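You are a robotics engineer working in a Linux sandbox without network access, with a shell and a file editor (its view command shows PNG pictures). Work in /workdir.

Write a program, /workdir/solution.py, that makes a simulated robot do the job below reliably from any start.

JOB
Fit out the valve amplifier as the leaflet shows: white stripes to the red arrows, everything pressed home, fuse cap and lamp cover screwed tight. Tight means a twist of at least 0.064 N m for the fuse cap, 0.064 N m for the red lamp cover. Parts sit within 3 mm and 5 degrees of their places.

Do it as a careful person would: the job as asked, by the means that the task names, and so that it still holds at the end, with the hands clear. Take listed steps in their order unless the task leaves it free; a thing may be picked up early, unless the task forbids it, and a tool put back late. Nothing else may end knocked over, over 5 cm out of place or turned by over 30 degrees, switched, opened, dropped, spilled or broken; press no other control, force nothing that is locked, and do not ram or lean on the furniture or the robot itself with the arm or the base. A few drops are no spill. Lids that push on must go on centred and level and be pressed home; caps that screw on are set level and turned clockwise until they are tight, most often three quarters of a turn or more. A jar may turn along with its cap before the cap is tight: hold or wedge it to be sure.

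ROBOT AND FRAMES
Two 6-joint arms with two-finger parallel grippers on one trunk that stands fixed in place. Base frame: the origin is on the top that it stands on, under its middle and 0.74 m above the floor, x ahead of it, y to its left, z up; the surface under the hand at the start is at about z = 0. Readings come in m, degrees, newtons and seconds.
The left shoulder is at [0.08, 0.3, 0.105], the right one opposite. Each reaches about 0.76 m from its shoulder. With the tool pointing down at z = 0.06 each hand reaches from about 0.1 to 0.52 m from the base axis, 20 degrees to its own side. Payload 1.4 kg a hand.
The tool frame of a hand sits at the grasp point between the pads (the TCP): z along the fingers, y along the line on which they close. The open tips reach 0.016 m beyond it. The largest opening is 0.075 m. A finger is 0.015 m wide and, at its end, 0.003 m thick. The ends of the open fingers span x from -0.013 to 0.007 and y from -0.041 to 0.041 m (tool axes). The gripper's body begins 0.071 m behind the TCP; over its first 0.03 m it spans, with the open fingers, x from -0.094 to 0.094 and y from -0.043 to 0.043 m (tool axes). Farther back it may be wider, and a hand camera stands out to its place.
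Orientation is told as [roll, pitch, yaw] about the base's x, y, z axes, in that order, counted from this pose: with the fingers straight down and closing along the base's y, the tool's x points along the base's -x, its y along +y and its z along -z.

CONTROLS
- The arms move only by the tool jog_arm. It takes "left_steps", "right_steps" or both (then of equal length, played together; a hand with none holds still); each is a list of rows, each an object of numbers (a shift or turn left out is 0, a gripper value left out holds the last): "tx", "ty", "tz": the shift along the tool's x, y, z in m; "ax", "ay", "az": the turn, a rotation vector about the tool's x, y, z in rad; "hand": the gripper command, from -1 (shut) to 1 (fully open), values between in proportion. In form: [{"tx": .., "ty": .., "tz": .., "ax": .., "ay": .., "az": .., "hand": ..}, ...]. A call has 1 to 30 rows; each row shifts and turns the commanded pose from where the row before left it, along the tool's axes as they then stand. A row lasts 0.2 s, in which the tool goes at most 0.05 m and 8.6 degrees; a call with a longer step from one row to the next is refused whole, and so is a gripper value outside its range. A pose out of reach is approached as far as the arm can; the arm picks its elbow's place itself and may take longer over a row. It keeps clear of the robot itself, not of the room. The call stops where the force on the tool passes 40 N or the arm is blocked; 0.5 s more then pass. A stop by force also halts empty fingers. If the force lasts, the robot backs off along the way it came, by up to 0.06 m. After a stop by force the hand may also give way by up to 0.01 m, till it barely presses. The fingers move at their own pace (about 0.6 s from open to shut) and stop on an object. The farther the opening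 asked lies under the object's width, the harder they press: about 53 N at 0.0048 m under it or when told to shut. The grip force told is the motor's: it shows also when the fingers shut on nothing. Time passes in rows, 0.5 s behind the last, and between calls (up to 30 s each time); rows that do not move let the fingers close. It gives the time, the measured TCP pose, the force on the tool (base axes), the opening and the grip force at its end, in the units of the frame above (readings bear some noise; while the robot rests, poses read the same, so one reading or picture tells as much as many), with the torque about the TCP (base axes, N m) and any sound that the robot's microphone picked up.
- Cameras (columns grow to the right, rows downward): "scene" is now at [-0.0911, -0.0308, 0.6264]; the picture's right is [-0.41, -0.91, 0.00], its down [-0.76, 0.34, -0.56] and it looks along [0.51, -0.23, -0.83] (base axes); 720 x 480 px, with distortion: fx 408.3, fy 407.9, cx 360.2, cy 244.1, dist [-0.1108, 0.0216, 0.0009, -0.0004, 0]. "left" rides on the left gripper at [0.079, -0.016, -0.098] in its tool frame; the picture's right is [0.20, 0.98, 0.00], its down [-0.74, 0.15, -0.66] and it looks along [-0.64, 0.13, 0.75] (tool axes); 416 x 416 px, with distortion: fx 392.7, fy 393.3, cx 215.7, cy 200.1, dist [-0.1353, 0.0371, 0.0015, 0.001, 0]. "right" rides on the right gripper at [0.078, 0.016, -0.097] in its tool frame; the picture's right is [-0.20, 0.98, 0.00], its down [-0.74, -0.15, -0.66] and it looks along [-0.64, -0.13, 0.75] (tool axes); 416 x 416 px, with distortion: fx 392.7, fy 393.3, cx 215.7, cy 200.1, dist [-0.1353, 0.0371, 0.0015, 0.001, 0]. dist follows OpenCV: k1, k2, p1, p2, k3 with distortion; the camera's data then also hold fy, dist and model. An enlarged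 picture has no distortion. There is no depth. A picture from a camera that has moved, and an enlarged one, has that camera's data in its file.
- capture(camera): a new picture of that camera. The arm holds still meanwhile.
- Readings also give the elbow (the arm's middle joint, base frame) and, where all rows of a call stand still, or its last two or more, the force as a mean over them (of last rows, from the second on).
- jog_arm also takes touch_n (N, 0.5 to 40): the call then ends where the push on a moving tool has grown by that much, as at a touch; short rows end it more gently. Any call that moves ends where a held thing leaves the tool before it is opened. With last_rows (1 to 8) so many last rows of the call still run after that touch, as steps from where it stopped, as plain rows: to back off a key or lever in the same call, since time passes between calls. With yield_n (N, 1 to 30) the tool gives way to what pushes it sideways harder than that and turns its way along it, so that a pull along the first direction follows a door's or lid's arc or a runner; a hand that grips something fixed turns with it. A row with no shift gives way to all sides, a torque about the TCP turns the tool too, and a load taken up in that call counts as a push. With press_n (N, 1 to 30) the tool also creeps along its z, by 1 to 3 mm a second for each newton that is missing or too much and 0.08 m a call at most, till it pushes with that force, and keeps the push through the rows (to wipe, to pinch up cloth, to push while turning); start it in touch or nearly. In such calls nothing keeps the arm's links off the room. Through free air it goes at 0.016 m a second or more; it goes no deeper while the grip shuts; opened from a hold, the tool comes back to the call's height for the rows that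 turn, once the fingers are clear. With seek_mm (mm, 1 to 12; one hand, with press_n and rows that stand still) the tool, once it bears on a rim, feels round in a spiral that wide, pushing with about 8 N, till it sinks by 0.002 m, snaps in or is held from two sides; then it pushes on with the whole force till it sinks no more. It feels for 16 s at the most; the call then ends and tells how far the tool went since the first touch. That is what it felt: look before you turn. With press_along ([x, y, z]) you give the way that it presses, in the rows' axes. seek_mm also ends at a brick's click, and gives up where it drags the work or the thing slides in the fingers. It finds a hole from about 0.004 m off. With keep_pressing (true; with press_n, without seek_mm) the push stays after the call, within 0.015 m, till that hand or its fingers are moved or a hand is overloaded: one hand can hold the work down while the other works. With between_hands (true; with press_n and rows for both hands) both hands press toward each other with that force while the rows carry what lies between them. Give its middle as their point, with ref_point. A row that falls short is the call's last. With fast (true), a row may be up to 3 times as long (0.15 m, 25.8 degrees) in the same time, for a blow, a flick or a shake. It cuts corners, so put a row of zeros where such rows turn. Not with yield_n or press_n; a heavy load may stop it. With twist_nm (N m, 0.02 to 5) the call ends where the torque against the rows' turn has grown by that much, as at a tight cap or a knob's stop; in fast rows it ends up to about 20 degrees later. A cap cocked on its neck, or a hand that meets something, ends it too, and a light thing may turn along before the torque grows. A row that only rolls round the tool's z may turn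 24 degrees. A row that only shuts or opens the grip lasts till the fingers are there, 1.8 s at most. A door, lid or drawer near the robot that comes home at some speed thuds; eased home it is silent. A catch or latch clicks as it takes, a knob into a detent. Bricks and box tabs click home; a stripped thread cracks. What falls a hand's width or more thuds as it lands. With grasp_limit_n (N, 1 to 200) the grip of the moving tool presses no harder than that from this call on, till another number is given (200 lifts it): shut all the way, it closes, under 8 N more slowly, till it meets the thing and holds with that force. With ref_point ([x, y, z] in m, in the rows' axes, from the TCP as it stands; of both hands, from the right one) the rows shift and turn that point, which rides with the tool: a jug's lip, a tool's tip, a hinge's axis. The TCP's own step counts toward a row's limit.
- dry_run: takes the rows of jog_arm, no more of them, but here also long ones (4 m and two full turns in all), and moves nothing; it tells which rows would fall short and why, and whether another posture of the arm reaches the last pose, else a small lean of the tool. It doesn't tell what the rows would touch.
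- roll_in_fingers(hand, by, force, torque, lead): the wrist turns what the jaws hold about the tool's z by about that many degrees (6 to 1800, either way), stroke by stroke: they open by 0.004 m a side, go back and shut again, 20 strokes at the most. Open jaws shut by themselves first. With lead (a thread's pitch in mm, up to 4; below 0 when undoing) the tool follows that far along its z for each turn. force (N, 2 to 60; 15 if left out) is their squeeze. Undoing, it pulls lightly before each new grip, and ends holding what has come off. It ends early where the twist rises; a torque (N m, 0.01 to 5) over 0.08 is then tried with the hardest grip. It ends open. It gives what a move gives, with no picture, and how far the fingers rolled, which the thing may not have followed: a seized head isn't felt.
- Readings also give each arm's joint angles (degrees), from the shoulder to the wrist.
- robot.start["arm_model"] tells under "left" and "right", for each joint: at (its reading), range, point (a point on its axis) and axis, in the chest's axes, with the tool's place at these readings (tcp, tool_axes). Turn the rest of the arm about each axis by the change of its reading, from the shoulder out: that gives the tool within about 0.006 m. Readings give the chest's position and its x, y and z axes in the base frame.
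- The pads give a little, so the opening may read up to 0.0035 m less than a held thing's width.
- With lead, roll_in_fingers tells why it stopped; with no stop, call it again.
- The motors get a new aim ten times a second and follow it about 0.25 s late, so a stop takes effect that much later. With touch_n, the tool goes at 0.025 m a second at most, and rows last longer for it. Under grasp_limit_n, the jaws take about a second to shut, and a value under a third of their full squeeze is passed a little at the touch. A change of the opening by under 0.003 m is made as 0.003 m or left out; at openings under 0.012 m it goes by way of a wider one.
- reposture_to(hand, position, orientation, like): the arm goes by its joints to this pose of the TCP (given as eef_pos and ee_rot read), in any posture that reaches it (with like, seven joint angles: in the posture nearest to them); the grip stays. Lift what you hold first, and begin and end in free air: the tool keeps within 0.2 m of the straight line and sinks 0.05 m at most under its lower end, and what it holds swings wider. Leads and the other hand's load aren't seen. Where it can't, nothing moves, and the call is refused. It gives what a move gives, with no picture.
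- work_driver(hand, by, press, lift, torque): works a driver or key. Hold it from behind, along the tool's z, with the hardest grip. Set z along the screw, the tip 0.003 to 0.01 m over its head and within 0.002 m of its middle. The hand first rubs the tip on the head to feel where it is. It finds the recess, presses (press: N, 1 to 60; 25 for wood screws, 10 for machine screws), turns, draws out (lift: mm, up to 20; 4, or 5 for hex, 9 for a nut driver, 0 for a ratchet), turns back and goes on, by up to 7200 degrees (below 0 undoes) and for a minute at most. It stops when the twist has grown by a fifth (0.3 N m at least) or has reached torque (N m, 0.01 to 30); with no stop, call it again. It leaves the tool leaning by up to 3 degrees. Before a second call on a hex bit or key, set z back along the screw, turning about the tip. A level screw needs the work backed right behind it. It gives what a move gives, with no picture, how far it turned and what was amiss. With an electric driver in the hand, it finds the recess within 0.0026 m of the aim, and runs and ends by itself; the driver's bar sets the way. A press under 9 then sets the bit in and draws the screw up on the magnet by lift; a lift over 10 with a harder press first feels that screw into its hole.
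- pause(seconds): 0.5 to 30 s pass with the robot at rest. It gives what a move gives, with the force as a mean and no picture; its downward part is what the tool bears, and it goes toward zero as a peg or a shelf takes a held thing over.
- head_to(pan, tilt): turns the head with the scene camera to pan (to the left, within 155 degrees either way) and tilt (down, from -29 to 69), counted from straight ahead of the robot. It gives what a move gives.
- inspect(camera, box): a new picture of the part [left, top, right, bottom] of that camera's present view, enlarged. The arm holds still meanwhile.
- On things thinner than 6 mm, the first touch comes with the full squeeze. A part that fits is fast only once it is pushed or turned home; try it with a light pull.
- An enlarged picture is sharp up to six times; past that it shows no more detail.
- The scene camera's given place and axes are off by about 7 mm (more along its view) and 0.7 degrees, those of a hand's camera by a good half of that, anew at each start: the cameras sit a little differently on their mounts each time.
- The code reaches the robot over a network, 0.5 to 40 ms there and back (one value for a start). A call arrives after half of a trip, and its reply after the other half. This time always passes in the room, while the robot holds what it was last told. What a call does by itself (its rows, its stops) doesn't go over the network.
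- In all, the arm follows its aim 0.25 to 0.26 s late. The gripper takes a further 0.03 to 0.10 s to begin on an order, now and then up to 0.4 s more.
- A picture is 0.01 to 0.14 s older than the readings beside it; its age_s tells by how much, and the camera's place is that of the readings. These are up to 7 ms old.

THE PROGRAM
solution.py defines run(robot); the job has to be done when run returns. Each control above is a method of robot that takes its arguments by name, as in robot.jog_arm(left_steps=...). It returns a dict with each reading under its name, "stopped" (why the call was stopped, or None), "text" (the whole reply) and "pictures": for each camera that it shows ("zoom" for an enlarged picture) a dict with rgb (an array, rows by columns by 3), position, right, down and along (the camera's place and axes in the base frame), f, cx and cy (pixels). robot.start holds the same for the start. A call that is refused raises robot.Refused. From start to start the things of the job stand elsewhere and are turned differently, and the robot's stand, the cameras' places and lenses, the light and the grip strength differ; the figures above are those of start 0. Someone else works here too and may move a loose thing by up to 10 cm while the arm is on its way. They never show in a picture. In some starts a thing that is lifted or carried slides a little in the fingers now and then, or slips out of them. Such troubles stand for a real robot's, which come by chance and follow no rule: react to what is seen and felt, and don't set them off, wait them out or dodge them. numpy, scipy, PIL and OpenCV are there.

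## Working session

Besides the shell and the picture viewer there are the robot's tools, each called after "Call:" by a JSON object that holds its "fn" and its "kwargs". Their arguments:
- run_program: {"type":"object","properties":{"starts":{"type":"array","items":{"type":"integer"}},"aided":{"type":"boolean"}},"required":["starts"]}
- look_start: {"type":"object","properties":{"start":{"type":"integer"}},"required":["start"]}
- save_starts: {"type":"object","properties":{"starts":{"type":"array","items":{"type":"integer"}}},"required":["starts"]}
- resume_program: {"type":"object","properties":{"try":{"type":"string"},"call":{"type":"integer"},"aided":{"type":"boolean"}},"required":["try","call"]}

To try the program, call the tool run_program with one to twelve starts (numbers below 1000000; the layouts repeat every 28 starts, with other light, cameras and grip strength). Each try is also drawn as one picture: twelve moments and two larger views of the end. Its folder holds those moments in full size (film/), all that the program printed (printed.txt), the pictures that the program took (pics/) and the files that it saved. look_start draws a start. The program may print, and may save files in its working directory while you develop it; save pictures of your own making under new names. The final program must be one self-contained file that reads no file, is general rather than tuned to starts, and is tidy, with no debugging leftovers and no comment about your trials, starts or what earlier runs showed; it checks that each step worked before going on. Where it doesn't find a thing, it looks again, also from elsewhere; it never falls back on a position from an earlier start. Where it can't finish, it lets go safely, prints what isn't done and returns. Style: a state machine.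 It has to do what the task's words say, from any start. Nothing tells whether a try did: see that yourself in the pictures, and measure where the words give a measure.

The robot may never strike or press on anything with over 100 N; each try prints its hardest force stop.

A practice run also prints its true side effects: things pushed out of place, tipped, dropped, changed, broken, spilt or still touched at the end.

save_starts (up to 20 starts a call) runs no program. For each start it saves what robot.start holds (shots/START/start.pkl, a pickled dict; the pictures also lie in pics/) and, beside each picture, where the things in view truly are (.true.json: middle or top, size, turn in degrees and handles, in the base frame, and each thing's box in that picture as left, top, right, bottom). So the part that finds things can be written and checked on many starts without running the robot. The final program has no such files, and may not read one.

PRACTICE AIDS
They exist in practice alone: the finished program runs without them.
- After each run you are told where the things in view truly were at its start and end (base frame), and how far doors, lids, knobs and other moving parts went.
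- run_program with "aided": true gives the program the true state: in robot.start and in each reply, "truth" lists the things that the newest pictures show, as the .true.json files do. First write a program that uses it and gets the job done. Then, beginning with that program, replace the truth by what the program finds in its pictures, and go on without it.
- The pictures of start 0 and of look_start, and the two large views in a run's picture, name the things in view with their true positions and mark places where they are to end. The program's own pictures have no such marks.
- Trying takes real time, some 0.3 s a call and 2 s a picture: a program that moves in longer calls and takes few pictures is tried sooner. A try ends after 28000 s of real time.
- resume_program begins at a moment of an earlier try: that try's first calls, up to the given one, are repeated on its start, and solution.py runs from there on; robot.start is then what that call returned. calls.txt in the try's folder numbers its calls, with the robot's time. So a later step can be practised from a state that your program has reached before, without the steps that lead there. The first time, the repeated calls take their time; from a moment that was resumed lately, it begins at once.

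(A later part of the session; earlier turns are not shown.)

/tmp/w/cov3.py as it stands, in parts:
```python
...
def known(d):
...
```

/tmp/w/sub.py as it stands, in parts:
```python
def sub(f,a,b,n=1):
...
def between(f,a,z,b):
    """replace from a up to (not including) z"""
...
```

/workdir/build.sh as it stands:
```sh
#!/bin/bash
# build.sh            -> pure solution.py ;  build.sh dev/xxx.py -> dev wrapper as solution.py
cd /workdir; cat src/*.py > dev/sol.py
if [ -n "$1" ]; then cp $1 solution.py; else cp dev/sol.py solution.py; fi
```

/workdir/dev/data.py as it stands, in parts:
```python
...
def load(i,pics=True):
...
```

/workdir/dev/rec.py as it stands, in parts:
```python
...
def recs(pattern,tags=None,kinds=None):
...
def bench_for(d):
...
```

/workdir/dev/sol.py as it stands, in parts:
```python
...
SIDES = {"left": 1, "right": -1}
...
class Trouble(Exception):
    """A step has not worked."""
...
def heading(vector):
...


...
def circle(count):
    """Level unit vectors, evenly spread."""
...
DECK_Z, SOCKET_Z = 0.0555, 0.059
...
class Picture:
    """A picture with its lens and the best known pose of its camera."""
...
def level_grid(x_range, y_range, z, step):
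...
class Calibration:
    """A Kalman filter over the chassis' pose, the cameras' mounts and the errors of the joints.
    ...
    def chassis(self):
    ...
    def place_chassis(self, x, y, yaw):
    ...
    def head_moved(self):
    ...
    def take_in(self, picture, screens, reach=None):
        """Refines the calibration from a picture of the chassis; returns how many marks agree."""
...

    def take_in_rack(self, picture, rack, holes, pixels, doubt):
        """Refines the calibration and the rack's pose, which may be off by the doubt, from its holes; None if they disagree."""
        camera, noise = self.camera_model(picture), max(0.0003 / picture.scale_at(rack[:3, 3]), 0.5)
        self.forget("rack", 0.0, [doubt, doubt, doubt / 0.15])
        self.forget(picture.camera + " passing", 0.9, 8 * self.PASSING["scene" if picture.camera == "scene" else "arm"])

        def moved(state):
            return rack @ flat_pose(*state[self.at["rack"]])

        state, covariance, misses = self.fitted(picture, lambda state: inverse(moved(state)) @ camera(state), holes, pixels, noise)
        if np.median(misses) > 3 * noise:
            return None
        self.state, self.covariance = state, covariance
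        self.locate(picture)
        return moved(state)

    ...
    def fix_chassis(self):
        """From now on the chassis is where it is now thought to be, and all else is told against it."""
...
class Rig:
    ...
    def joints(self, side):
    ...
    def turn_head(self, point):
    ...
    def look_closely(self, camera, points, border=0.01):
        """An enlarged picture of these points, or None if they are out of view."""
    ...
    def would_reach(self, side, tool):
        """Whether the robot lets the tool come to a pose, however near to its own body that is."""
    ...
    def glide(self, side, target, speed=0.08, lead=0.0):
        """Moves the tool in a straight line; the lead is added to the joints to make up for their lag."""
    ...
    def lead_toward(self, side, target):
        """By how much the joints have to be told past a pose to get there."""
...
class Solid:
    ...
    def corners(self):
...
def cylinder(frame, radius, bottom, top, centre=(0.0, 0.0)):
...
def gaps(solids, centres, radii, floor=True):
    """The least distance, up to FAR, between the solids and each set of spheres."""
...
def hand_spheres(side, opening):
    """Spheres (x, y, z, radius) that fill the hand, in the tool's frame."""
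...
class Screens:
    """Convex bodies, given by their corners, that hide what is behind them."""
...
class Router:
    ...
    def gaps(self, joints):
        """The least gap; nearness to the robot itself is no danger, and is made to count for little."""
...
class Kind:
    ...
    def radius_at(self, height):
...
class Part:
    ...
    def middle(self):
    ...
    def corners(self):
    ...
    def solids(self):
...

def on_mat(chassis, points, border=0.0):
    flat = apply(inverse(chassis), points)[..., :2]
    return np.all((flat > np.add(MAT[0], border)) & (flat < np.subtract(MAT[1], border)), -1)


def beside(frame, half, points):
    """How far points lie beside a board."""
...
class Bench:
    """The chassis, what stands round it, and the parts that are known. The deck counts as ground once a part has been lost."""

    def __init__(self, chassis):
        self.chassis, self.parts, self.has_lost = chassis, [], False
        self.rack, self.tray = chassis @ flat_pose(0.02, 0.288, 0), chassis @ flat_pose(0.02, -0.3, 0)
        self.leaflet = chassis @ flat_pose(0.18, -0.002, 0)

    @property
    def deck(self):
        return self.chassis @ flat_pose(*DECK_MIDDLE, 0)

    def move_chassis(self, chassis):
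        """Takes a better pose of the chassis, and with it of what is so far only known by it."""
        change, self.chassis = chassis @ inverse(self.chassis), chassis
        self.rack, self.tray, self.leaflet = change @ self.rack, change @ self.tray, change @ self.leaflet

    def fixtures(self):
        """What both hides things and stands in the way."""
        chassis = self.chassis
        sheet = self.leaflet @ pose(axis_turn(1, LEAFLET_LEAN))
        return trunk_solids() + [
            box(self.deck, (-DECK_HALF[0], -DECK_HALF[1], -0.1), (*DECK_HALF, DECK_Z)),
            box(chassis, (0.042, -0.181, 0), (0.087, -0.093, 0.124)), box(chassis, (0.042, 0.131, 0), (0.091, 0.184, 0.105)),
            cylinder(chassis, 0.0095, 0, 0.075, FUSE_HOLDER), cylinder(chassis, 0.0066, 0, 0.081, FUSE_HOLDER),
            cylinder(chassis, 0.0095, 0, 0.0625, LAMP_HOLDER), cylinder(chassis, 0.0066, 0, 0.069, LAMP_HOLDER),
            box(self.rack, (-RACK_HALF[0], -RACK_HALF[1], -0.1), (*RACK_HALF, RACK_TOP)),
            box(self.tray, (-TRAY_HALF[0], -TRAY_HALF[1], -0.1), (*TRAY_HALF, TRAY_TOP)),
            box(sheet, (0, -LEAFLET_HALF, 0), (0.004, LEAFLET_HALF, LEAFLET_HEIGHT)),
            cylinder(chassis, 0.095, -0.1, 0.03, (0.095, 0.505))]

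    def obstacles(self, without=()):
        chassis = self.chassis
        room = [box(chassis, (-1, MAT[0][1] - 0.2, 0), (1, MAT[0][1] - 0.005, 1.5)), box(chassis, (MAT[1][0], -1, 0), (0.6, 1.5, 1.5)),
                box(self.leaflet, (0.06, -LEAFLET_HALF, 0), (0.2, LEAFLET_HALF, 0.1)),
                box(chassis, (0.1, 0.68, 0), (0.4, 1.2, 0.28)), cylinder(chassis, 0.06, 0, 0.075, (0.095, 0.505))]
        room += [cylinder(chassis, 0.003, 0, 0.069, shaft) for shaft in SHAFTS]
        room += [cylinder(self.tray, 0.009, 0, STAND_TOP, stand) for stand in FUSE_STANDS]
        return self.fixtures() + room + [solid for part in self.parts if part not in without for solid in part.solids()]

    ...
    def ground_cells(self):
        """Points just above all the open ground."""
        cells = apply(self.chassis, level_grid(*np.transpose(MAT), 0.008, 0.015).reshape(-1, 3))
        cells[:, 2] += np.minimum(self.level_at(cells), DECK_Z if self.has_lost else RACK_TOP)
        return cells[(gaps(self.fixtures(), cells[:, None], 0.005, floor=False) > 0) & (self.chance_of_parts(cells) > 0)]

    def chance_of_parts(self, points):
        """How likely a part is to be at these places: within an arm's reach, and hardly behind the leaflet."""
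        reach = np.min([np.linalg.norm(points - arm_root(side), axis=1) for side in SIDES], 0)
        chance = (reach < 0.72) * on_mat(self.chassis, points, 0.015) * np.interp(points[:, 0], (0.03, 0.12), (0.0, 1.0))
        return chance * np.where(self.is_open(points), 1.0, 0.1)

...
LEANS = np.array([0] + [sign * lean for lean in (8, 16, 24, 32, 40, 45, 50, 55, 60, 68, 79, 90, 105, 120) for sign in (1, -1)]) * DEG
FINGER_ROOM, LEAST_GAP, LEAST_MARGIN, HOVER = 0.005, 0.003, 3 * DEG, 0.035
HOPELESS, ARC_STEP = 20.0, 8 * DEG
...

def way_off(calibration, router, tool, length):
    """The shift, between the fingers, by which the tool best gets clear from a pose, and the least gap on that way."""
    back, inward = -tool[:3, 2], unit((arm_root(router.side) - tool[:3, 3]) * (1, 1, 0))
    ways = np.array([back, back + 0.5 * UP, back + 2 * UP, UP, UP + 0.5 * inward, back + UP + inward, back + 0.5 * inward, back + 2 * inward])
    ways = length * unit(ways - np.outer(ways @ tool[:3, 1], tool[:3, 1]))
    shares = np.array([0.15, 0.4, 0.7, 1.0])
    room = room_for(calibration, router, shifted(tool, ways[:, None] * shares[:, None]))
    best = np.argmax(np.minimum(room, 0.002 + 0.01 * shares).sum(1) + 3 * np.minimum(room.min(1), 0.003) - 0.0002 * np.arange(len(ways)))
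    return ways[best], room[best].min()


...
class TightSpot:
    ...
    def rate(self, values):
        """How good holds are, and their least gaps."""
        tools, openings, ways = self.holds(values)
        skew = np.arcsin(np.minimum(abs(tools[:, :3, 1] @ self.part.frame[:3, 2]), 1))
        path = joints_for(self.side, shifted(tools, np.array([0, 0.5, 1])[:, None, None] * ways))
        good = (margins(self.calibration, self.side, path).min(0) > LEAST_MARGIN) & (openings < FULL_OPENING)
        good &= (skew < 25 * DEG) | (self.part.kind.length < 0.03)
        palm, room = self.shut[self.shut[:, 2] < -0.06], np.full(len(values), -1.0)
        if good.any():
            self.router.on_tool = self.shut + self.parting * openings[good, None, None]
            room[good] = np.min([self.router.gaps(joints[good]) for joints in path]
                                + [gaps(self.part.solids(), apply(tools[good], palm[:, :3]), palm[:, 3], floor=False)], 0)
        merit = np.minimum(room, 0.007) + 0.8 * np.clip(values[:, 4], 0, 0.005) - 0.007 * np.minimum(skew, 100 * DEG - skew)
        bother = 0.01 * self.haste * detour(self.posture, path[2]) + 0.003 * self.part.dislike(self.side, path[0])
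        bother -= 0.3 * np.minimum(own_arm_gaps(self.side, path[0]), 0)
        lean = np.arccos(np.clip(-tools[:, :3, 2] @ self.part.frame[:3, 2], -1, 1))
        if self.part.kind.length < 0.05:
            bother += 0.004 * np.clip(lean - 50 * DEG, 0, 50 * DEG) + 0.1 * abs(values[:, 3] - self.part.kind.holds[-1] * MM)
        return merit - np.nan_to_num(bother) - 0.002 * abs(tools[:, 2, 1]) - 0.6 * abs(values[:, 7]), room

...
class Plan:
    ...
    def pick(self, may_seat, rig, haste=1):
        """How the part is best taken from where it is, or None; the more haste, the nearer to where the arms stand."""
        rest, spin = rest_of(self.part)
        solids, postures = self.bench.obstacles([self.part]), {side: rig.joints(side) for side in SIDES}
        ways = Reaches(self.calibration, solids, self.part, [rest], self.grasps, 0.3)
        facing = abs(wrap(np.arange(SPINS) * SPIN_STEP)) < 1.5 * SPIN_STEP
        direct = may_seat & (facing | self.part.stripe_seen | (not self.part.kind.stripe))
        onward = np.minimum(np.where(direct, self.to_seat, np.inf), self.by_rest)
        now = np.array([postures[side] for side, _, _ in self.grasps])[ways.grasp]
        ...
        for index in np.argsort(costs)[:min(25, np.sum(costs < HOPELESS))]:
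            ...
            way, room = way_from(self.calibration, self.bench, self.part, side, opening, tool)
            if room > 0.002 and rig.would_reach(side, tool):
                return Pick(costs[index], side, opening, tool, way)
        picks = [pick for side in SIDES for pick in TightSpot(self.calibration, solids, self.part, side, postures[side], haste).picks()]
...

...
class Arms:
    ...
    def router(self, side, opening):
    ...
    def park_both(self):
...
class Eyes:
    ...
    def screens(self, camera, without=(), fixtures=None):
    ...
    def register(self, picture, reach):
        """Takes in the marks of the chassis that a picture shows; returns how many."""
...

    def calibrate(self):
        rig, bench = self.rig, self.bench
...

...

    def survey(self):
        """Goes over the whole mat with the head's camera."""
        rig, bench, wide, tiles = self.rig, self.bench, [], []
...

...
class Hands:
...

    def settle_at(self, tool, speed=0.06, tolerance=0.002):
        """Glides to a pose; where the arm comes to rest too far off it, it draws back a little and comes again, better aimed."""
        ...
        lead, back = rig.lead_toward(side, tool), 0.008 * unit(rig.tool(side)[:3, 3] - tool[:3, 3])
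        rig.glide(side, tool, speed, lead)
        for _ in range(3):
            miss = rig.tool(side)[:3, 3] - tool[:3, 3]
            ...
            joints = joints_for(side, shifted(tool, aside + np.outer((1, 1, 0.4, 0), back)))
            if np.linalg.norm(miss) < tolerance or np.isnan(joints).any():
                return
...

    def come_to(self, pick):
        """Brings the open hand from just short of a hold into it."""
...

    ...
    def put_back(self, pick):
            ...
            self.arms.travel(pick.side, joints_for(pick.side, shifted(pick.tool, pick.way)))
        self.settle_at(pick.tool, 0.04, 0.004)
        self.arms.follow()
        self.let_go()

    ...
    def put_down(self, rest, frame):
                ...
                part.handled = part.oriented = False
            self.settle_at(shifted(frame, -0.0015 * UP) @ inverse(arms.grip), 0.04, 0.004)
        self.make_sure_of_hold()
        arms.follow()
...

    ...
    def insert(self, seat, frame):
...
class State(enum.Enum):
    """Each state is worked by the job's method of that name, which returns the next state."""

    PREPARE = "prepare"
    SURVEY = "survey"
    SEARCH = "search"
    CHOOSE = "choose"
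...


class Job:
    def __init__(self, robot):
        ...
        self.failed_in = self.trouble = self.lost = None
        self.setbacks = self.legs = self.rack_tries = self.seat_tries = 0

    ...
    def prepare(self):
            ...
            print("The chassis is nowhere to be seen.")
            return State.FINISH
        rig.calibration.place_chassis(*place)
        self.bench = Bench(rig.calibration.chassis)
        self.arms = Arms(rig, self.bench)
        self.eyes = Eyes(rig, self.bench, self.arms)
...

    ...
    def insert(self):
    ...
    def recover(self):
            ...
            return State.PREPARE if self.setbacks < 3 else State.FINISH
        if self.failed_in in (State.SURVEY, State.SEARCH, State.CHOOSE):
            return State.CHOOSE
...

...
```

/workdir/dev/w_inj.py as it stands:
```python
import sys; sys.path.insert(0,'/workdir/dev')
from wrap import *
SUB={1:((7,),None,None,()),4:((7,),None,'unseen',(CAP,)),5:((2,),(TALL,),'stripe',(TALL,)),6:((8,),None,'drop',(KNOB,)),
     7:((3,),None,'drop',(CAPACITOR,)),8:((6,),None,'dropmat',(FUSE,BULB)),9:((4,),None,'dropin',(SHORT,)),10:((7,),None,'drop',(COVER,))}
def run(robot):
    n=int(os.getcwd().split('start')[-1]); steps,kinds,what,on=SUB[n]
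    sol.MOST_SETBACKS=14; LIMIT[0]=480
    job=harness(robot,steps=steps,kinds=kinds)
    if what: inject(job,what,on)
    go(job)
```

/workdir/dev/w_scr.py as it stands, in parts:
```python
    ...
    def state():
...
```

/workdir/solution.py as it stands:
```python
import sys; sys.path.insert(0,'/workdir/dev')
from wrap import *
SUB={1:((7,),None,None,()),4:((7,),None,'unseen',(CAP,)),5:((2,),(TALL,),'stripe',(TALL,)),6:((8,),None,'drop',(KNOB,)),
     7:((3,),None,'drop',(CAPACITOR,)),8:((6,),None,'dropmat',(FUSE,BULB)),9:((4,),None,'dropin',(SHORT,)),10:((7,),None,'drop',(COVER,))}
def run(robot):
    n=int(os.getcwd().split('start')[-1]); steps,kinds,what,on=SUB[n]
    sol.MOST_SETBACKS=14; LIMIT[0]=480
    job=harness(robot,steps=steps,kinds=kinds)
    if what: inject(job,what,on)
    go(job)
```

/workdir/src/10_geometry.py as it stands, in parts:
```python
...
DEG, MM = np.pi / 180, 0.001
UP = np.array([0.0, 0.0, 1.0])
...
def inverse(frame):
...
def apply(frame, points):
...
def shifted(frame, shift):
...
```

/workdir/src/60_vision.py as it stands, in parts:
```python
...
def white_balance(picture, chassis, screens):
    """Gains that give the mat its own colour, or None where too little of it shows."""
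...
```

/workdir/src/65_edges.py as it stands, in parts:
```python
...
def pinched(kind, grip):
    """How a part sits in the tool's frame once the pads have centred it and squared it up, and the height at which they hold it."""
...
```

```bash
cd /workdir; grep -n "chassis" src/60_vision.py src/65_edges.py src/30_rig.py src/70_plan.py src/80_eyes.py src/85_hands.py src/90_job.py | cut -c1-190; grep -n "def pinched" -A16 src/*.py; head -30 src/10_geometry.py; cat /tmp/w/sub.py; cat /tmp/w/f3.py; cat dev/again.py
```

```text
src/60_vision.py:46:def white_balance(picture, chassis, screens):
src/60_vision.py:50:    bare = (picture.rays(pixels)[:, 2] < 0) & on_mat(chassis, places) & ~screens.hide(picture.frame[:3, 3], places)
src/60_vision.py:218:    inside = on_mat(bench.chassis, picture.on_level(pixels, kind.radius))
src/70_plan.py:119:    spots = spots[on_mat(bench.chassis, spots, 0.08)]
src/70_plan.py:133:    for frame, top, places in ((bench.chassis, DECK_Z, DECK_RESTS), (bench.rack, RACK_TOP, RACK_RESTS), (bench.tray, TRAY_TOP, TRAY_RESTS)):
src/70_plan.py:268:        rests = [Rest(seat.frame(self.bench.chassis), seat.lift) for seat in self.seats]
src/70_plan.py:306:            choices += [(cost, self.seats[rest], self.seats[rest].frame(self.bench.chassis) @ spun(at * SPIN_STEP - turn))
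src/80_eyes.py:13:        self.unexplored = [box(bench.chassis, (-0.2, -0.6, -0.1), (0.5, 0.6, 0.11))]
src/80_eyes.py:89:        gains = white_balance(picture, self.bench.chassis, screens)
src/80_eyes.py:95:        """Takes in the marks of the chassis that a picture shows; returns how many."""
src/80_eyes.py:102:        rig.turn_head(bench.chassis[:3, 3])
src/80_eyes.py:103:        corners = apply(bench.chassis, [(x, y, DECK_Z) for x in (-0.09, 0.09) for y in (-0.17, 0.17)])
src/80_eyes.py:105:            raise Trouble("the chassis does not show clearly")
src/80_eyes.py:107:            bench.move_chassis(rig.calibration.chassis)
src/80_eyes.py:109:        rig.calibration.fix_chassis()
src/80_eyes.py:110:        bench.move_chassis(rig.calibration.chassis)
src/80_eyes.py:113:        """Looks at the chassis in postures that differ as much as they can."""
src/80_eyes.py:116:            joints, cameras = self.arms.views(side, apply(self.bench.chassis, (0, y + 0.03 * SIDES[side], DECK_Z)), (0.22, 0.28, 0.36))
src/80_eyes.py:127:            raise Trouble(f"the {side} hand's camera does not find the chassis")
src/80_eyes.py:135:            wide.append(rig.turn_head(apply(bench.chassis, (0, y, 0))))
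src/80_eyes.py:137:                tile = rig.look_closely("scene", apply(bench.chassis, [(x + u, y + v, 0.02) for u in (-0.12, 0.12) for v in (-0.113, 0.113)]), 0.05)
src/90_job.py:54:        return [solid for seat in seats if not seat.done for solid in Part(seat.kind, seat.frame(self.bench.chassis)).solids()]
src/90_job.py:63:        place = find_chassis(rig.lenses["scene"])
src/90_job.py:65:            place = place or find_chassis(rig.turn_head(np.array([0.35, y, 0.0])))
src/90_job.py:67:            print("The chassis is nowhere to be seen.")
src/90_job.py:69:        rig.calibration.place_chassis(*place)
src/90_job.py:70:        self.bench = Bench(rig.calibration.chassis)
src/90_job.py:221:            if abs(heading((inverse(seat.frame(self.bench.chassis)) @ seen.frame)[:3, 0])) > MOST_STRIPE_ERROR:
src/90_job.py:291:        home = shifted(seat.frame(self.bench.chassis), -seat.drop * UP)
src/65_edges.py:181:def pinched(kind, grip):
src/65_edges.py-182-    """How a part sits in the tool's frame once the pads have centred it and squared it up, and the height at which they hold it."""
src/65_edges.py-183-    foot, axis = grip[:3, 3], grip[:3, 2].copy()
src/65_edges.py-184-    crosswise = abs(axis[1]) < 0.6
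src/65_edges.py-185-    height = np.clip((np.array([0, 0, TIP_Z - 0.005]) - foot) @ axis, 0, kind.length) if crosswise else kind.length / 2
src/65_edges.py-186-    pinch = (foot + height * axis) * (1, 0, 1)
src/65_edges.py-187-    axis = unit(axis * (1, not crosswise, 1))
src/65_edges.py-188-    return along_axis(axis, pinch - height * axis, grip[:3, 0]), height
src/65_edges.py-189-
src/65_edges.py-190-
src/65_edges.py-191-def fit_held(sight, part, tool):
src/65_edges.py-192-    """Fits a part between the fingers: as it was, as it has slid down, or anywhere near; returns the share of its edges that are met."""
src/65_edges.py-193-    kind, squared = part.kind, pinched(part.kind, inverse(tool) @ part.frame)
src/65_edges.py-194-    pinch, least, skew = apply(tool @ squared[0], squared[1] * UP), DOUBTFUL * kind.least, 4 * DEG if kind.length > 0.05 else 10 * DEG
src/65_edges.py-195-    pads, across = tool[:3, 1], abs(unit(part.middle - sight.eye) @ part.frame[:3, 2]) > END_ON
src/65_edges.py-196-    down = unit(pads * pads[2] - UP)
src/65_edges.py-197-    ways = np.kron(np.eye(2), [np.cross(pads, down), pads, down])
"""Fits out the valve amplifier in the order of its leaflet."""
import enum
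import functools
import itertools
from dataclasses import dataclass, field

import cv2
import numpy as np
from scipy.ndimage import minimum_filter1d
from scipy.sparse.csgraph import dijkstra
from scipy.spatial import ConvexHull
from scipy.spatial.transform import Rotation

# ----------------------------------------------------------------------------
# Geometry and kinematics (metres and radians; poses are 4 x 4 matrices)
# ----------------------------------------------------------------------------

DEG, MM = np.pi / 180, 0.001
UP = np.array([0.0, 0.0, 1.0])
TOOL_DOWN = np.diag([-1.0, 1.0, -1.0])
SIDES = {"left": 1, "right": -1}
JOINT_LOW = np.array([-148, -88, 2, -88, 2, -118]) * DEG
JOINT_HIGH = np.array([173, 118, 175, 88, 178, 118]) * DEG
SHOULDER_OFFSET, UPPER_ARM, FOREARM, WRIST_DROP = 0.02, 0.264, (0.245, 0.0, 0.06), 0.074
WRIST_TO_TCP = np.array([-0.044, 0.0, -0.1663])


class Trouble(Exception):
    """A step has not worked."""

def sub(f,a,b,n=1):
    f='/workdir/src/'+f.replace('.py','')+'.py' if '/' not in f else f
    s=open(f).read(); assert s.count(a)>=1,(f,a); assert n==0 or s.count(a)==1,('many',f,a); open(f,'w').write(s.replace(a,b))
def between(f,a,z,b):
    """replace from a up to (not including) z"""
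    f='/workdir/src/'+f.replace('.py','')+'.py' if '/' not in f else f
    s=open(f).read(); assert s.count(a)==1,(f,a,s.count(a)); i=s.index(a); j=s.index(z,i+1) if z else len(s); open(f,'w').write(s[:i]+b+s[j:])
import sys; sys.path.insert(0,'/workdir/dev')
from rec import *
import sol
d=pickle.load(open(f'/workdir/runs/039_start7/m/018.pkl','rb')); d['p']=thaw(d['pic']); d['name']='x'
B=bench_for(d); K=CAPACITOR; C=Calibration(pickle.load(open('/workdir/shots/7/start.pkl','rb')))
class R:
    def joints(s,side): return PARK
    def would_reach(s,*a): return True
f,a=B.laid(K,apply(B.chassis,(.351,.252,.017)),np.array(215*DEG)); p=Part(K,resting_frame(f,a),quality=1); B.parts.append(p)
seat=[s for s in leaflet_seats() if s.kind is K][0]
for p.setbacks in (0,3):
    pk=Plan(C,B,p,[seat],[]).pick(True,R()); print(pk and (pk.cost,pk.side,pk.opening,pk.tool[:3,2]*100))
print([np.linalg.norm(p.middle-arm_root(s)) for s in SIDES])
"""A picture of a run's pics folder, registered on the chassis afresh."""
from rec import *
import json
def again(run,num,d,camera=None):
    f=[f for f in glob.glob(f'/workdir/runs/{run}/pics/{num:03d}_*.json') if 'true' not in f][0]; j=json.load(open(f)); j['rgb']=cv2.imread(f[:-4]+'png')[...,::-1].copy()
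    cam=camera or f.split('_')[-1][:-5]; p=Picture(cam,j); B=bench_for(d)
    C=Calibration(pickle.load(open(f'/workdir/shots/{int(run.split("start")[1])%28}/start.pkl','rb'))); c=B.chassis; C.place_chassis(c[0,3],c[1,3],heading(c[:3,0])); i=C.at['chassis']; C.covariance[i,i]=1e-12
    n=C.take_in(p,Screens([]),.035)
    sc=Screens([s.corners() for s in B.fixtures()]+[s.corners() for q in B.parts if q.sure for s in q.solids()])
    g=white_balance(p,B.chassis,sc); return B,Sight(p,d['gains'] if g is None else g,sc),n
```

```bash
cd /workdir; cat src/30_rig.py
```

```text
# ----------------------------------------------------------------------------
# The robot, moved in true (calibrated) poses
# ----------------------------------------------------------------------------

FULL_OPENING = 0.075
ROW_SECONDS = 0.2
JOINT_LAG, MOST_BEND = 0.2 * DEG, 11 * DEG
STIFFNESS = np.array([85.0, 85.0, 85.0, 12.0, 12.0, 12.0])
ROW_KEYS = ("tx", "ty", "tz", "ax", "ay", "az")
ROW_LIMITS = np.array([0.049, 8.4 * DEG])


def straight_poses(start, end, count):
    """Evenly spaced poses after the start, up to the end."""
    step = step_between(start, end)
    shares = np.arange(1, count + 1)[:, None] / count
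    return start @ pose(Rotation.from_rotvec(shares * step[3:]).as_matrix(), shares * step[:3])


def rows_through(poses):
    return [dict(zip(ROW_KEYS, map(float, step))) for step in step_between(np.array(poses[:-1]), np.array(poses[1:]))]


def bent(side, joints, point, force):
    """What the soft arm has to be told, so that in this posture a point of the tool exerts that force."""
    return joints + slopes(lambda posture: apply(tool_pose(side, posture), point), joints)[1].T @ force / STIFFNESS


class Rig:
    """The arms, the head and the cameras."""

    def __init__(self, robot):
        self.robot, self.reply = robot, robot.start
        self.calibration = Calibration(robot.start)
        self.commanded = {side: read_tool(robot.start, side) for side in SIDES}
        self.lenses = {name: Picture(name, data) for name, data in robot.start["pictures"].items()}
        self.aim = {side: FULL_OPENING for side in SIDES}
        self.stopped, self.heard = set(), ""

    def call(self, control, **arguments):
        try:
            reply = getattr(self.robot, control)(**arguments)
        except self.robot.Refused as refusal:
            raise Trouble(f"{control} was refused: {refusal}") from None
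        self.heard += "".join(line for line in reply["text"].splitlines() if line.startswith("heard"))
        if "left_eef_pos" in reply:
            self.reply = reply
            for side in SIDES:
                self.calibration.arm_moved(side, self.read_joints(side))
        return reply

    def read_joints(self, side):
        joints = joints_for(side, read_tool(self.reply, side))
        told = np.array(self.reply[side + "_joint angles"])[[0, 1, 3, 4, 5, 6]] * DEG
        return joints if np.all(abs(joints - told) < 1 * DEG) else told

    def joints(self, side):
        return self.calibration.true_joints(side, self.read_joints(side))

    def tool(self, side):
        return tool_pose(side, self.joints(side))

    def width(self, side):
        return self.reply[side + "_width"]

    def latches(self):
        """How many more snaps than pops have been heard."""
        return self.heard.count("snap") - self.heard.count("pop")

    def twist(self, side):
        """The torque on the tool about the upright."""
        return self.reply[side + "_ft_torque"][2]

    # Looking

    def turn_head(self, point):
        offset = point - self.lenses["scene"].told[:3, 3]
        tilt = np.arctan2(-offset[2], np.hypot(offset[0], offset[1]))
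        self.call("head_to", pan=float(np.clip(heading(offset) / DEG, -150, 150)), tilt=float(np.clip(tilt / DEG, -25, 68)))
        self.calibration.head_moved()
        return self.look("scene")

    def look(self, camera):
        picture = Picture(camera, self.call("capture", camera=camera)["pictures"][camera])
        self.calibration.locate(picture)
        self.lenses[camera] = picture
        return picture

    def lens(self, camera):
        """The camera as it stands now, for telling where things will show."""
        lens = self.lenses[camera]
        view = Picture.__new__(Picture)
        view.__dict__.update(lens.__dict__)
        if camera != "scene":
            view.told = read_tool(self.reply, camera) @ self.calibration.nominal_mount[camera]
        self.calibration.locate(view)
        return view

    def look_closely(self, camera, points, border=0.01):
        """An enlarged picture of these points, or None if they are out of view."""
        lens, points = self.lens(camera), np.reshape(points, (-1, 3))
        pixels = lens.project(points)
        if pixels.min() < -2000 or not lens.holds(pixels.mean(0), 4):
            return None
        half = (np.ptp(pixels, axis=0) / 2 + border / lens.scale_at(points.mean(0)))
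        half = np.maximum(half, lens.size / 12)
        middle = (pixels.min(0) + pixels.max(0)) / 2
        low, high = np.maximum(middle - half, 0), np.minimum(middle + half, lens.size - 1)
        if np.all(high - low > 0.8 * lens.size):
            return self.look(camera)
        reply = self.call("inspect", camera=camera, box=[int(round(v)) for v in (*low, *high)])
        picture = Picture(camera, reply["pictures"]["zoom"])
        self.calibration.locate(picture)
        return picture

    # Moving

    def jog(self, side, joints, opening=None, **options):
        """Runs through true postures, one for each row. The fingers narrow in the first row or widen in the last."""
        joints = np.reshape(joints, (-1, 6))
        if np.isnan(joints).any():
            raise Trouble("a pose is out of reach")
        anchors = np.unique(np.r_[np.arange(0, len(joints), 5), len(joints) - 1])
        errors = np.array([joints[k] - self.calibration.read_joints(side, joints[k]) for k in anchors])
        errors = np.column_stack([np.interp(np.arange(len(joints)), anchors, column) for column in errors.T])
        poses, limits = [self.commanded[side]], ROW_LIMITS * (3 if options.get("fast") else 1)
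        for target in tool_pose(side, np.clip(joints - errors, JOINT_LOW, JOINT_HIGH)):
            sizes = np.linalg.norm(step_between(poses[-1], target).reshape(2, 3), axis=1)
            poses += list(straight_poses(poses[-1], target, 1 + int(max(sizes / limits))))
        rows = rows_through(poses)
        if opening is not None:
            rows[0 if opening < self.aim[side] else -1]["hand"] = self.grip_command(side, opening)
        for first in range(0, len(rows), 30):
            reply = self.call("jog_arm", **{side + "_steps": rows[first:first + 30]}, **options)
            if reply["stopped"] or "out of reach" in reply["text"]:
                self.commanded[side] = read_tool(reply, side)
                self.stopped.add(side)
                if reply["stopped"]:
                    raise Trouble(f"the {side} arm has stopped: {reply['stopped']}")
                self.relax(side)
                if np.any(np.linalg.norm(step_between(self.commanded[side], poses[-1]).reshape(2, 3), axis=1) > (0.004, 3 * DEG)):
                    raise Astray(f"a pose is out of the {side} arm's reach")
                return
        self.commanded[side] = poses[-1]

    def would_reach(self, side, tool):
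        """Whether the robot lets the tool come to a pose, however near to its own body that is."""
        joints = joints_for(side, shifted(tool, 0.002 * unit(arm_root(side) * (1, 1, 0) - tool[:3, 3])))
        if np.isnan(joints).any() or own_arm_gaps(side, joints)[0] > 0.005:
            return True
        way = np.linspace(self.read_joints(side), self.calibration.read_joints(side, joints), 5)[1:]
        return "no clear posture" not in self.call("dry_run", **{side + "_steps": rows_through([self.commanded[side], *tool_pose(side, way)])})["text"]

    def relax(self, side):
        """After a stop, makes the pose in which the arm stands exactly its commanded one."""
        if side in self.stopped:
            self.stopped.remove(side)
            told, reply = read_tool(self.reply, side), self.reply
            self.call("reposture_to", hand=side, position=reply[side + "_eef_pos"], orientation=reply[side + "_ee_rot"])
            self.commanded[side] = told

    def grip_command(self, side, opening):
        self.aim[side] = float(np.clip(opening, 0, FULL_OPENING))
        return 2 * self.aim[side] / FULL_OPENING - 1

    def set_fingers(self, side, opening, squeeze=200.0):
        if self.call("jog_arm", **{side + "_steps": [{"hand": self.grip_command(side, opening)}]}, grasp_limit_n=squeeze)["stopped"]:
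            self.stopped.add(side)
        self.relax(side)

    def glide(self, side, target, speed=0.08, lead=0.0):
        """Moves the tool in a straight line; the lead is added to the joints to make up for their lag."""
        start = self.tool(side)
        step = step_between(start, target)
        count = int(np.ceil(max(np.linalg.norm(step[:3]) / (speed * ROW_SECONDS), np.linalg.norm(step[3:]) / (6 * DEG), 1)))
        self.jog(side, joints_for(side, straight_poses(start, target, count)) + lead)

    def lead_toward(self, side, target):
        """By how much the joints have to be told past a pose to get there."""
        return JOINT_LAG * np.clip((joints_for(side, target) - self.joints(side)) / JOINT_LAG, -1, 1)

    def push(self, side, point, force):
        """Bends the soft arm so that a point of the tool pushes straight down; returns how high the point then is."""
        told = self.calibration.true_joints(side, joints_for(side, self.commanded[side]))
        goal = bent(side, self.joints(side), point, -UP * force)
        try:
            self.jog(side, told + np.array([0.4, 0.75, 1, 1])[:, None] * (goal - told))
        except Trouble:
            self.relax(side)
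        return apply(self.tool(side), point)[2]

    def most_push(self, side, point):
        """The hardest such push under which the wrist does not give too much."""
        joints = self.joints(side)
        return MOST_BEND / abs(bent(side, joints, point, -UP) - joints).max()

    def ease(self, side):
        """Takes the push off the arm."""
        told = self.calibration.true_joints(side, joints_for(side, self.commanded[side]))
        self.jog(side, np.linspace(told, self.joints(side), 3)[1:])


class Descent:
    """Brings a point of the tool exactly over a place and lowers it from there.

    Friction leaves each joint short of its aim by a steady amount if it always comes from
    the same side, so each approach starts a little higher and learns from the one before.
    """

    def __init__(self, rig, side, point, target):
        self.rig, self.side, self.point, self.target = rig, side, point, target
        run_up = joints_for(side, shifted(target, 0.007 * UP)) - joints_for(side, target)
        self.run_up = np.copysign(np.maximum(abs(run_up), 0.7 * DEG), run_up)
        self.lead = -JOINT_LAG * np.sign(self.run_up)

    def miss(self):
        return apply(self.rig.tool(self.side), self.point) - apply(self.target, self.point)

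    def hover_at(self, target, tolerance):
        self.target, goal = target, joints_for(self.side, target)
        for _ in range(4):
            self.rig.jog(self.side, [goal + self.run_up] * 2 + [goal + share * self.run_up + self.lead for share in (0.4, 0)])
            self.lead = np.clip(self.lead + goal - self.rig.joints(self.side), -6 * JOINT_LAG, 6 * JOINT_LAG)
            if np.linalg.norm(self.miss()[:2]) < tolerance:
                return

    def sink(self, depth, speed=0.02):
        """Goes down by so much; returns how far the point has stayed above that."""
        start, self.target = self.target, shifted(self.target, -depth * UP)
        poses = straight_poses(start, self.target, int(np.ceil(max(abs(depth) / (speed * ROW_SECONDS), 1))))
        self.rig.jog(self.side, joints_for(self.side, poses) + self.lead)
        return self.miss()[2]

    def feel_down(self, rim, level):
        """Lowers the point in short steps past a rim, till it is held up or at the level; returns how high it then is."""
        for stop in np.unique(np.maximum(rim - np.r_[0.004, np.arange(0.009, 0.08, 0.01)], level - 0.001))[::-1]:
            short = self.sink(max(apply(self.target, self.point)[2] - stop, 0), 0.02 if stop > rim - 0.01 else 0.05)
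            if short > 0.0028 and self.sink(0.0025) - short > 0.0012:
                break
        return apply(self.rig.tool(self.side), self.point)[2]
```

```bash
cd /tmp/w; cat > e1.py <<'EOF'
from sub import *
# closed-finger clearance
sub('70_plan','''def way_off(calibration, router, tool, length):''','''def shut_gaps(solids, tools, widths):
    """How far the fingers stay from other things once they are shut to these widths."""
    shut, wide = hand_spheres("left", 0.0), hand_spheres("left", 1.0)
    fingers = (shut + (wide - shut) * np.asarray(widths)[..., None, None])[..., wide[:, 1] != shut[:, 1], :]
    return gaps(solids, apply(tools, fingers[..., :3]), fingers[..., 3], floor=False)


def way_off(calibration, router, tool, length):''')
sub('70_plan','''            room[good] = np.min([self.router.gaps(joints[good]) for joints in path]
                                + [gaps(self.part.solids(), apply(tools[good], palm[:, :3]), palm[:, 3], floor=False)], 0)
''','''            room[good] = np.min([self.router.gaps(joints[good]) for joints in path] + [
                gaps(self.part.solids(), apply(tools[good], palm[:, :3]), palm[:, 3], floor=False),
                shut_gaps(self.router.solids, tools[good], 2 * self.part.kind.radius_at(values[good, 3]) - PAD_GIVE)], 0)
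''')
sub('70_plan','''            if room > 0.002 and rig.would_reach(side, tool):
''','''            width = 2 * self.part.kind.radius_at(pinched(self.part.kind, inverse(tool) @ self.part.frame)[1]) - PAD_GIVE
            if min(room, shut_gaps(solids, tool, width)) > 0.002 and rig.would_reach(side, tool):
''')
sub('70_plan','''FINGER_ROOM, LEAST_GAP, LEAST_MARGIN, HOVER = 0.005, 0.003, 3 * DEG, 0.035''','''FINGER_ROOM, PAD_GIVE, LEAST_GAP, LEAST_MARGIN, HOVER = 0.005, 0.001, 0.003, 3 * DEG, 0.035''')
# plain glides when putting down
sub('85_hands','''    def settle_at(self, tool, speed=0.06, tolerance=0.002):''','''    def settle_at(self, tool):''')
sub('85_hands','''        rig.glide(side, tool, speed, lead)
''','''        rig.glide(side, tool, 0.06, lead)
''')
sub('85_hands','''np.linalg.norm(miss) < tolerance or''','''np.linalg.norm(miss) < 0.002 or''')
sub('85_hands','''        self.settle_at(pick.tool, 0.04, 0.004)
''','''        self.ease_to(pick.tool)
''')
sub('85_hands','''            self.settle_at(shifted(frame, -0.0015 * UP) @ inverse(arms.grip), 0.04, 0.004)
''','''            self.ease_to(shifted(frame, -0.0015 * UP) @ inverse(arms.grip))
''')
sub('85_hands','''    def come_to(self, pick):''','''    def ease_to(self, tool):
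        self.rig.glide(self.arms.side, tool, 0.04, self.rig.lead_toward(self.arms.side, tool))

    def come_to(self, pick):''')
# the site stays when the chassis is pushed
sub('50_parts','''def on_mat(chassis, points, border=0.0):
    flat = apply(inverse(chassis), points)[..., :2]''','''def on_mat(site, points, border=0.0):
    flat = apply(inverse(site), points)[..., :2]''')
sub('50_parts','''    """The chassis, what stands round it, and the parts that are known. The deck counts as ground once a part has been lost."""
''','''    """The chassis, what stands round it, and the parts that are known.

    The site is where the chassis was first seen. The deck counts as ground once a part has been lost.
    """
''')
sub('50_parts','''        self.chassis, self.parts, self.has_lost = chassis, [], False''','''        self.site, self.chassis, self.parts, self.has_lost = chassis, chassis, [], False''')
sub('50_parts','''        change, self.chassis = chassis @ inverse(self.chassis), chassis
        self.rack, self.tray, self.leaflet = change @ self.rack, change @ self.tray, change @ self.leaflet
''','''        change, self.site, self.chassis = chassis @ inverse(self.site), chassis, chassis
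        self.rack, self.tray, self.leaflet = change @ self.rack, change @ self.tray, change @ self.leaflet

    def push_chassis(self, chassis):
        """Takes the pose to which the chassis has been pushed, with all that is on it."""
        for part in self.parts:
            if beside(self.deck, DECK_HALF, part.middle) == 0 and part.middle[2] > DECK_Z:
                part.frame = chassis @ inverse(self.chassis) @ part.frame
        self.chassis = chassis
''')
sub('50_parts','''            cylinder(chassis, 0.095, -0.1, 0.03, (0.095, 0.505))]''','''            cylinder(self.site, 0.095, -0.1, 0.03, (0.095, 0.505))]''')
between('50_parts','''        chassis = self.chassis
        room = [box(''','''        room += [cylinder(self.tray''','''        site = self.site
        room = [box(site, (-1, MAT[0][1] - 0.2, 0), (1, MAT[0][1] - 0.005, 1.5)), box(site, (MAT[1][0], -1, 0), (0.6, 1.5, 1.5)),
                box(self.leaflet, (0.06, -LEAFLET_HALF, 0), (0.2, LEAFLET_HALF, 0.1)),
                box(site, (0.1, 0.68, 0), (0.4, 1.2, 0.28)), cylinder(site, 0.06, 0, 0.075, (0.095, 0.505))]
        room += [cylinder(self.chassis, 0.003, 0, 0.069, shaft) for shaft in SHAFTS]
''')
sub('50_parts','apply(self.chassis, level_grid(*np.transpose(MAT)','apply(self.site, level_grid(*np.transpose(MAT)')
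sub('50_parts','on_mat(self.chassis,','on_mat(self.site,',0)
sub('60_vision','def white_balance(picture, chassis, screens):','def white_balance(picture, site, screens):')
sub('60_vision','on_mat(chassis, places)','on_mat(site, places)')
sub('60_vision','on_mat(bench.chassis,','on_mat(bench.site,')
sub('70_plan','on_mat(bench.chassis,','on_mat(bench.site,')
sub('80_eyes','white_balance(picture, self.bench.chassis, screens)','white_balance(picture, self.bench.site, screens)')
sub('80_eyes','box(bench.chassis, (-0.2','box(bench.site, (-0.2')
sub('80_eyes','rig.turn_head(apply(bench.chassis, (0, y, 0)))','rig.turn_head(apply(bench.site, (0, y, 0)))')
sub('80_eyes','apply(bench.chassis, [(x + u, y + v, 0.02)','apply(bench.site, [(x + u, y + v, 0.02)')
EOF
python3 e1.py; cd /workdir; grep -n "def apply" -A8 src/10_geometry.py; sed -n 44,60p src/60_vision.py; cat dev/rec.py | head -60; grep -n "settle_at" dev/*.py | grep -v "^dev/sol"
```

```text
76:def apply(frame, points):
77-    return np.asarray(points, float) @ np.swapaxes(frame[..., :3, :3], -1, -2) + (
78-        frame[..., None, :3, 3] if frame.ndim > 2 else frame[:3, 3])
79-
80-
81-def shifted(frame, shift):
82-    return pose(frame[..., :3, :3], frame[..., :3, 3] + shift)
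83-
84-


def white_balance(picture, site, screens):
    """Gains that give the mat its own colour, or None where too little of it shows."""
    pixels = np.stack(np.meshgrid(*[np.linspace(4, size - 5, 30) for size in picture.size]), -1).reshape(-1, 2)
    places = picture.on_level(pixels, 0.001)
    bare = (picture.rays(pixels)[:, 2] < 0) & on_mat(site, places) & ~screens.hide(picture.frame[:3, 3], places)
    colours = sample(cv2.blur(picture.rgb, (7, 7)), pixels[bare]).astype(float)
    blueness = colour_place(colours) @ (-1, 1, 0)
    colours = colours[(blueness > 5) & (blueness < 14)]
    return np.divide(PALETTE["mat"][0], np.median(colours, axis=0)) if len(colours) > 60 else None


class Sight:
    """A picture sorted by colour, with the known things that stand in its way."""

    def __init__(self, picture, gains, screens):
from data import *
KIND={k.name:k for k in KINDS+[FUSE_POST,LAMP_POST]}
def recs(pattern,tags=None,kinds=None):
    out=[]
    for f in sorted(glob.glob('/workdir/runs/'+pattern+'/m/*.pkl')):
        d=pickle.load(open(f,'rb'))
        if (tags and d['tag'] not in tags) or (kinds and not any(k in d['kind'] for k in kinds)): continue
        d['p']=thaw(d['pic']); d['name']=f.split('/')[3].replace('start','')+'#'+f[-7:-4]; out.append(d)
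    return out
def bench_for(d):
    B=Bench(d['chassis']); B.rack,B.tray,B.leaflet=d['rack'],d['tray'],d['leaflet']; B.parts=[Part(KIND[n],f,quality=q,fitted=x) for n,f,q,x in d['parts']]; return B
def sight_for(d,B=None):
    B=B or bench_for(d); return Sight(d['p'],d['gains'],Screens(bodies_for(d,B,d['p'].camera)+[s.corners() for p in B.parts if p.sure for s in p.solids()]))
def unroll(p,frame,zr,half,res=.00008):
    """picture resampled on the plane through the axis that faces the camera"""
    F=along_axis(frame[:3,2],frame[:3,3],p.frame[:3,3]-frame[:3,3])
    z,y=np.meshgrid(np.arange(*zr,res),np.arange(-half,half,res))
    return np.ascontiguousarray(sample(p.rgb,p.project(apply(F,np.stack([0*y,y,z],-1))))[...,::-1])
def overlay(d,kind,frame,s,size=460,text=''):
    p=d['p']; loc,_=CONTOURS[kind].edges(apply(inverse(frame),p.frame[:3,3]),max(kind.radius/MM/14,.4)); P=apply(frame,loc); ok=s.sees(P); px=p.project(P[ok] if ok.any() else P)
    c=(px.min(0)+px.max(0))/2; k=size/(np.ptp(px,axis=0).max()*1.15+10); M=np.array([[k,0,size/2-k*c[0]],[0,k,size/2-k*c[1]]])
    im=cv2.warpAffine(p.rgb[...,::-1].copy(),M,(size,size),flags=cv2.INTER_CUBIC); im=(255*(im/255)**.75).astype(np.uint8)
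    for x in (px-c)*k+size/2: cv2.circle(im,tuple(np.round(x*16).astype(int)),12,(0,255,0),-1,cv2.LINE_AA,4)
    cv2.putText(im,d['name']+' '+text,(3,14),0,.45,(0,255,255)); return im
def shape_of(d):
    k=KIND[d['kind']]; return FUSE_IN_STAND if k is FUSE and abs(d['frame'][2,3]-TRAY_TOP)<.003 and d['tag']!='hand' else k
dev/wrap.py:96:    around(Hands,'settle_at',lambda r,s,h,tool,*a:rig.reply['clock']-s>2.4 and L('   settled in %.1f s'%(rig.reply['clock']-s),(rig.tool(job.arms.side)-tool)[:3,3]*1000),lambda *a:rig.reply['clock'])
```

```bash
cd /tmp/w; cat > e2.py <<'EOF'
from sub import *
sub('10_geometry','import enum\n','import copy\nimport enum\n')
sub('20_calibration','''    def take_in_rack(self''','''    def seek_chassis(self, picture, screens):
        """Takes in a picture in which the chassis may stand elsewhere by now; returns whether it does."""
        before, ends = self.state[self.at["chassis"]], [(0, -0.15, 0), (0, 0.15, 0)]
        for turn, shift in itertools.product((0, -6 * DEG, 6 * DEG), [0 * UP, *(0.025 * circle(6))]):
            trial = copy.deepcopy(self)
            trial.place_chassis(*(before + shift + turn * UP))
            if trial.take_in(picture, screens, 0.018) >= 12:
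                if np.linalg.norm(apply(trial.chassis, ends) - apply(self.chassis, ends), axis=1).max() < 0.003:
                    return False
                self.state, self.covariance = trial.state, trial.covariance
                self.fix_chassis()
                return True
        return False

    def take_in_rack(self''')
between('80_eyes','''    def calibrate(self):''','''        for side in SIDES:
            bench.move_chassis''','''    def look_at_chassis(self):
        self.rig.turn_head(self.bench.chassis[:3, 3])
        return self.rig.look_closely("scene", apply(self.bench.chassis, [(x, y, DECK_Z) for x in (-0.09, 0.09) for y in (-0.17, 0.17)]))

    def check_chassis(self):
        """Sees whether the chassis has been pushed."""
        if self.rig.calibration.seek_chassis(self.look_at_chassis(), self.screens("scene")):
            self.bench.push_chassis(self.rig.calibration.chassis)

    def calibrate(self):
        rig, bench = self.rig, self.bench
        if not self.register(self.look_at_chassis(), 0.025):
            raise Trouble("the chassis does not show clearly")
''')
sub('90_job','''    SURVEY = "survey"
''','''    CHECK_CHASSIS = "check_chassis"
    SURVEY = "survey"
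''')
sub('90_job','''    def survey(self):
''','''    def check_chassis(self):
        self.setbacks_when_checked = self.setbacks
        self.arms.park_both()
        self.eyes.check_chassis()
        return State.CHOOSE

    def survey(self):
''')
sub('90_job','''        self.setbacks = self.legs =''','''        self.setbacks = self.setbacks_when_checked = self.legs =''')
sub('90_job','''            return State.FINISH
        self.seat = min(due''','''            return State.FINISH
        if self.setbacks >= self.setbacks_when_checked + 2:
            return State.CHECK_CHASSIS
        self.seat = min(due''')
sub('90_job','''(State.SURVEY, State.SEARCH, State.CHOOSE):''','''(State.CHECK_CHASSIS, State.SURVEY, State.SEARCH, State.CHOOSE):''')
EOF
python3 e2.py; cd /workdir; ./build.sh dev/w_inj.py; ls runs/039_start10/pics | grep -v json | awk -F_ '{print $2}' | sort | uniq -c; ls runs/039_start10/pics | grep -i "scene.png" | tr '\n' ' '; grep -n "TROUBLE\|===" runs/039_start10/log.txt | head -30
```

```text
     26 left.png
     62 right.png
     17 scene.png
     63 zoom.png
000_scene.png 005_scene.png 036_scene.png 041_scene.png 046_scene.png 051_scene.png 056_scene.png 285_scene.png 290_scene.png 295_scene.png 300_scene.png 305_scene.png 357_scene.png 362_scene.png 367_scene.png 372_scene.png 377_scene.png 5:  48 choose cpu 1.0 === red lamp cover at [-163.4 -122.7    9.5] stands 0 may_seat 0 cost 5.8 right
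19: 104 choose cpu 1.3 === fuse cap at [ 208.3 -264.2    8.6] stands 1 may_seat 1 cost 0.7 right
59: 216 choose cpu 1.1 === red lamp cover at [-242.2 -398.2    9.8] stands 0 may_seat 1 cost 2.8 right
70: 240 choose cpu 1.2 === red lamp cover at [-66. -45.  68.] stands 1 may_seat 1 cost 0.5 right
79: 255 TROUBLE in insert : the red lamp cover has slipped out of the fingers
82: 259 TROUBLE in look_again : the red lamp cover does not show in its seat
88: 266 choose cpu 1.2 === red lamp cover at [ -61.8 -120.4   65.8] stands 0 may_seat 1 cost 3.2 right
98: 287 TROUBLE in carry : the right arm has stopped: stopped in row 17 (right hand): the held thing left the tool; the commanded pose is now the measured one
```

```bash
cd /tmp/w; cat > e3.py <<'EOF'
from sub import *
sub('90_job','''    def survey(self):
        self.arms.park_both()
''','''    def survey(self):
        self.check_chassis()
''')
EOF
python3 e3.py; cd /workdir; ./build.sh dev/w_inj.py; cd /tmp/w; cat > t1.py <<'EOF'
import sys,time; sys.path.insert(0,'/workdir/dev')
from again import *
import copy
run='039_start10'; d=recs(run)[-1]; B=bench_for(d)
def pic(num):
    f=[f for f in glob.glob(f'/workdir/runs/{run}/pics/{num:03d}_*.json') if 'true' not in f][0]; j=json.load(open(f)); j['rgb']=cv2.imread(f[:-4]+'png')[...,::-1].copy(); return Picture('scene',j)
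C=Calibration(pickle.load(open('/workdir/shots/10/start.pkl','rb'))); c=B.chassis; C.place_chassis(c[0,3],c[1,3],heading(c[:3,0])); i=C.at['chassis']; C.covariance[i,i]=1e-12
sc=Screens([s.corners() for s in B.fixtures()]+[s.corners() for q in B.parts if q.sure for s in q.solids()])
nums=sorted(int(f.split('/')[-1][:3]) for f in glob.glob(f'/workdir/runs/{run}/pics/*zoom.png'))
print(nums)
print(C.take_in(pic(6),sc,.035), C.state[i])
for n in (43,58,292,307,364,379):
    D=copy.deepcopy(C); D.head_moved(); t=time.time(); r=D.seek_chassis(pic(n),sc); print(n,r,(D.state[i]-C.state[i])*(1000,1000,1/DEG),time.time()-t)
EOF
python3 t1.py; tail -5 /workdir/runs/039_start10/printed.txt; ls /workdir/runs/039_start10
```

```text
[6, 37, 38, 39, 42, 43, 44, 47, 48, 49, 52, 53, 54, 57, 58, 59, 69, 73, 82, 86, 100, 107, 110, 129, 133, 193, 199, 202, 210, 216, 227, 237, 244, 286, 287, 288, 291, 292, 293, 296, 297, 298, 301, 302, 303, 306, 307, 308, 358, 359, 360, 363, 364, 365, 368, 369, 370, 373, 374, 375, 378, 379, 380]
100 [ 0.3 -0.2 -0. ]
43 False [0. 0. 0.] 0.1374342441558838
58 False [0. 0. 0.] 0.15335965156555176
292 True [-18.1   9.9  -5.7] 0.11520123481750488
307 True [-18.7  10.5  -5.6] 0.1518869400024414
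364 True [-18.2   9.9  -5.7] 0.13442635536193848
379 True [-18.7  10.4  -5.6] 0.16289544105529785
insert: the red lamp cover has slipped out of the fingers
look_again: the red lamp cover does not show in its seat
carry: the right arm has stopped: stopped in row 17 (right hand): the held thing left the tool; the commanded pose is now the measured one
Not done: step 7, a red lamp cover.
calls.txt
film
film.png
log.txt
m
pics
printed.txt
solution.py
```

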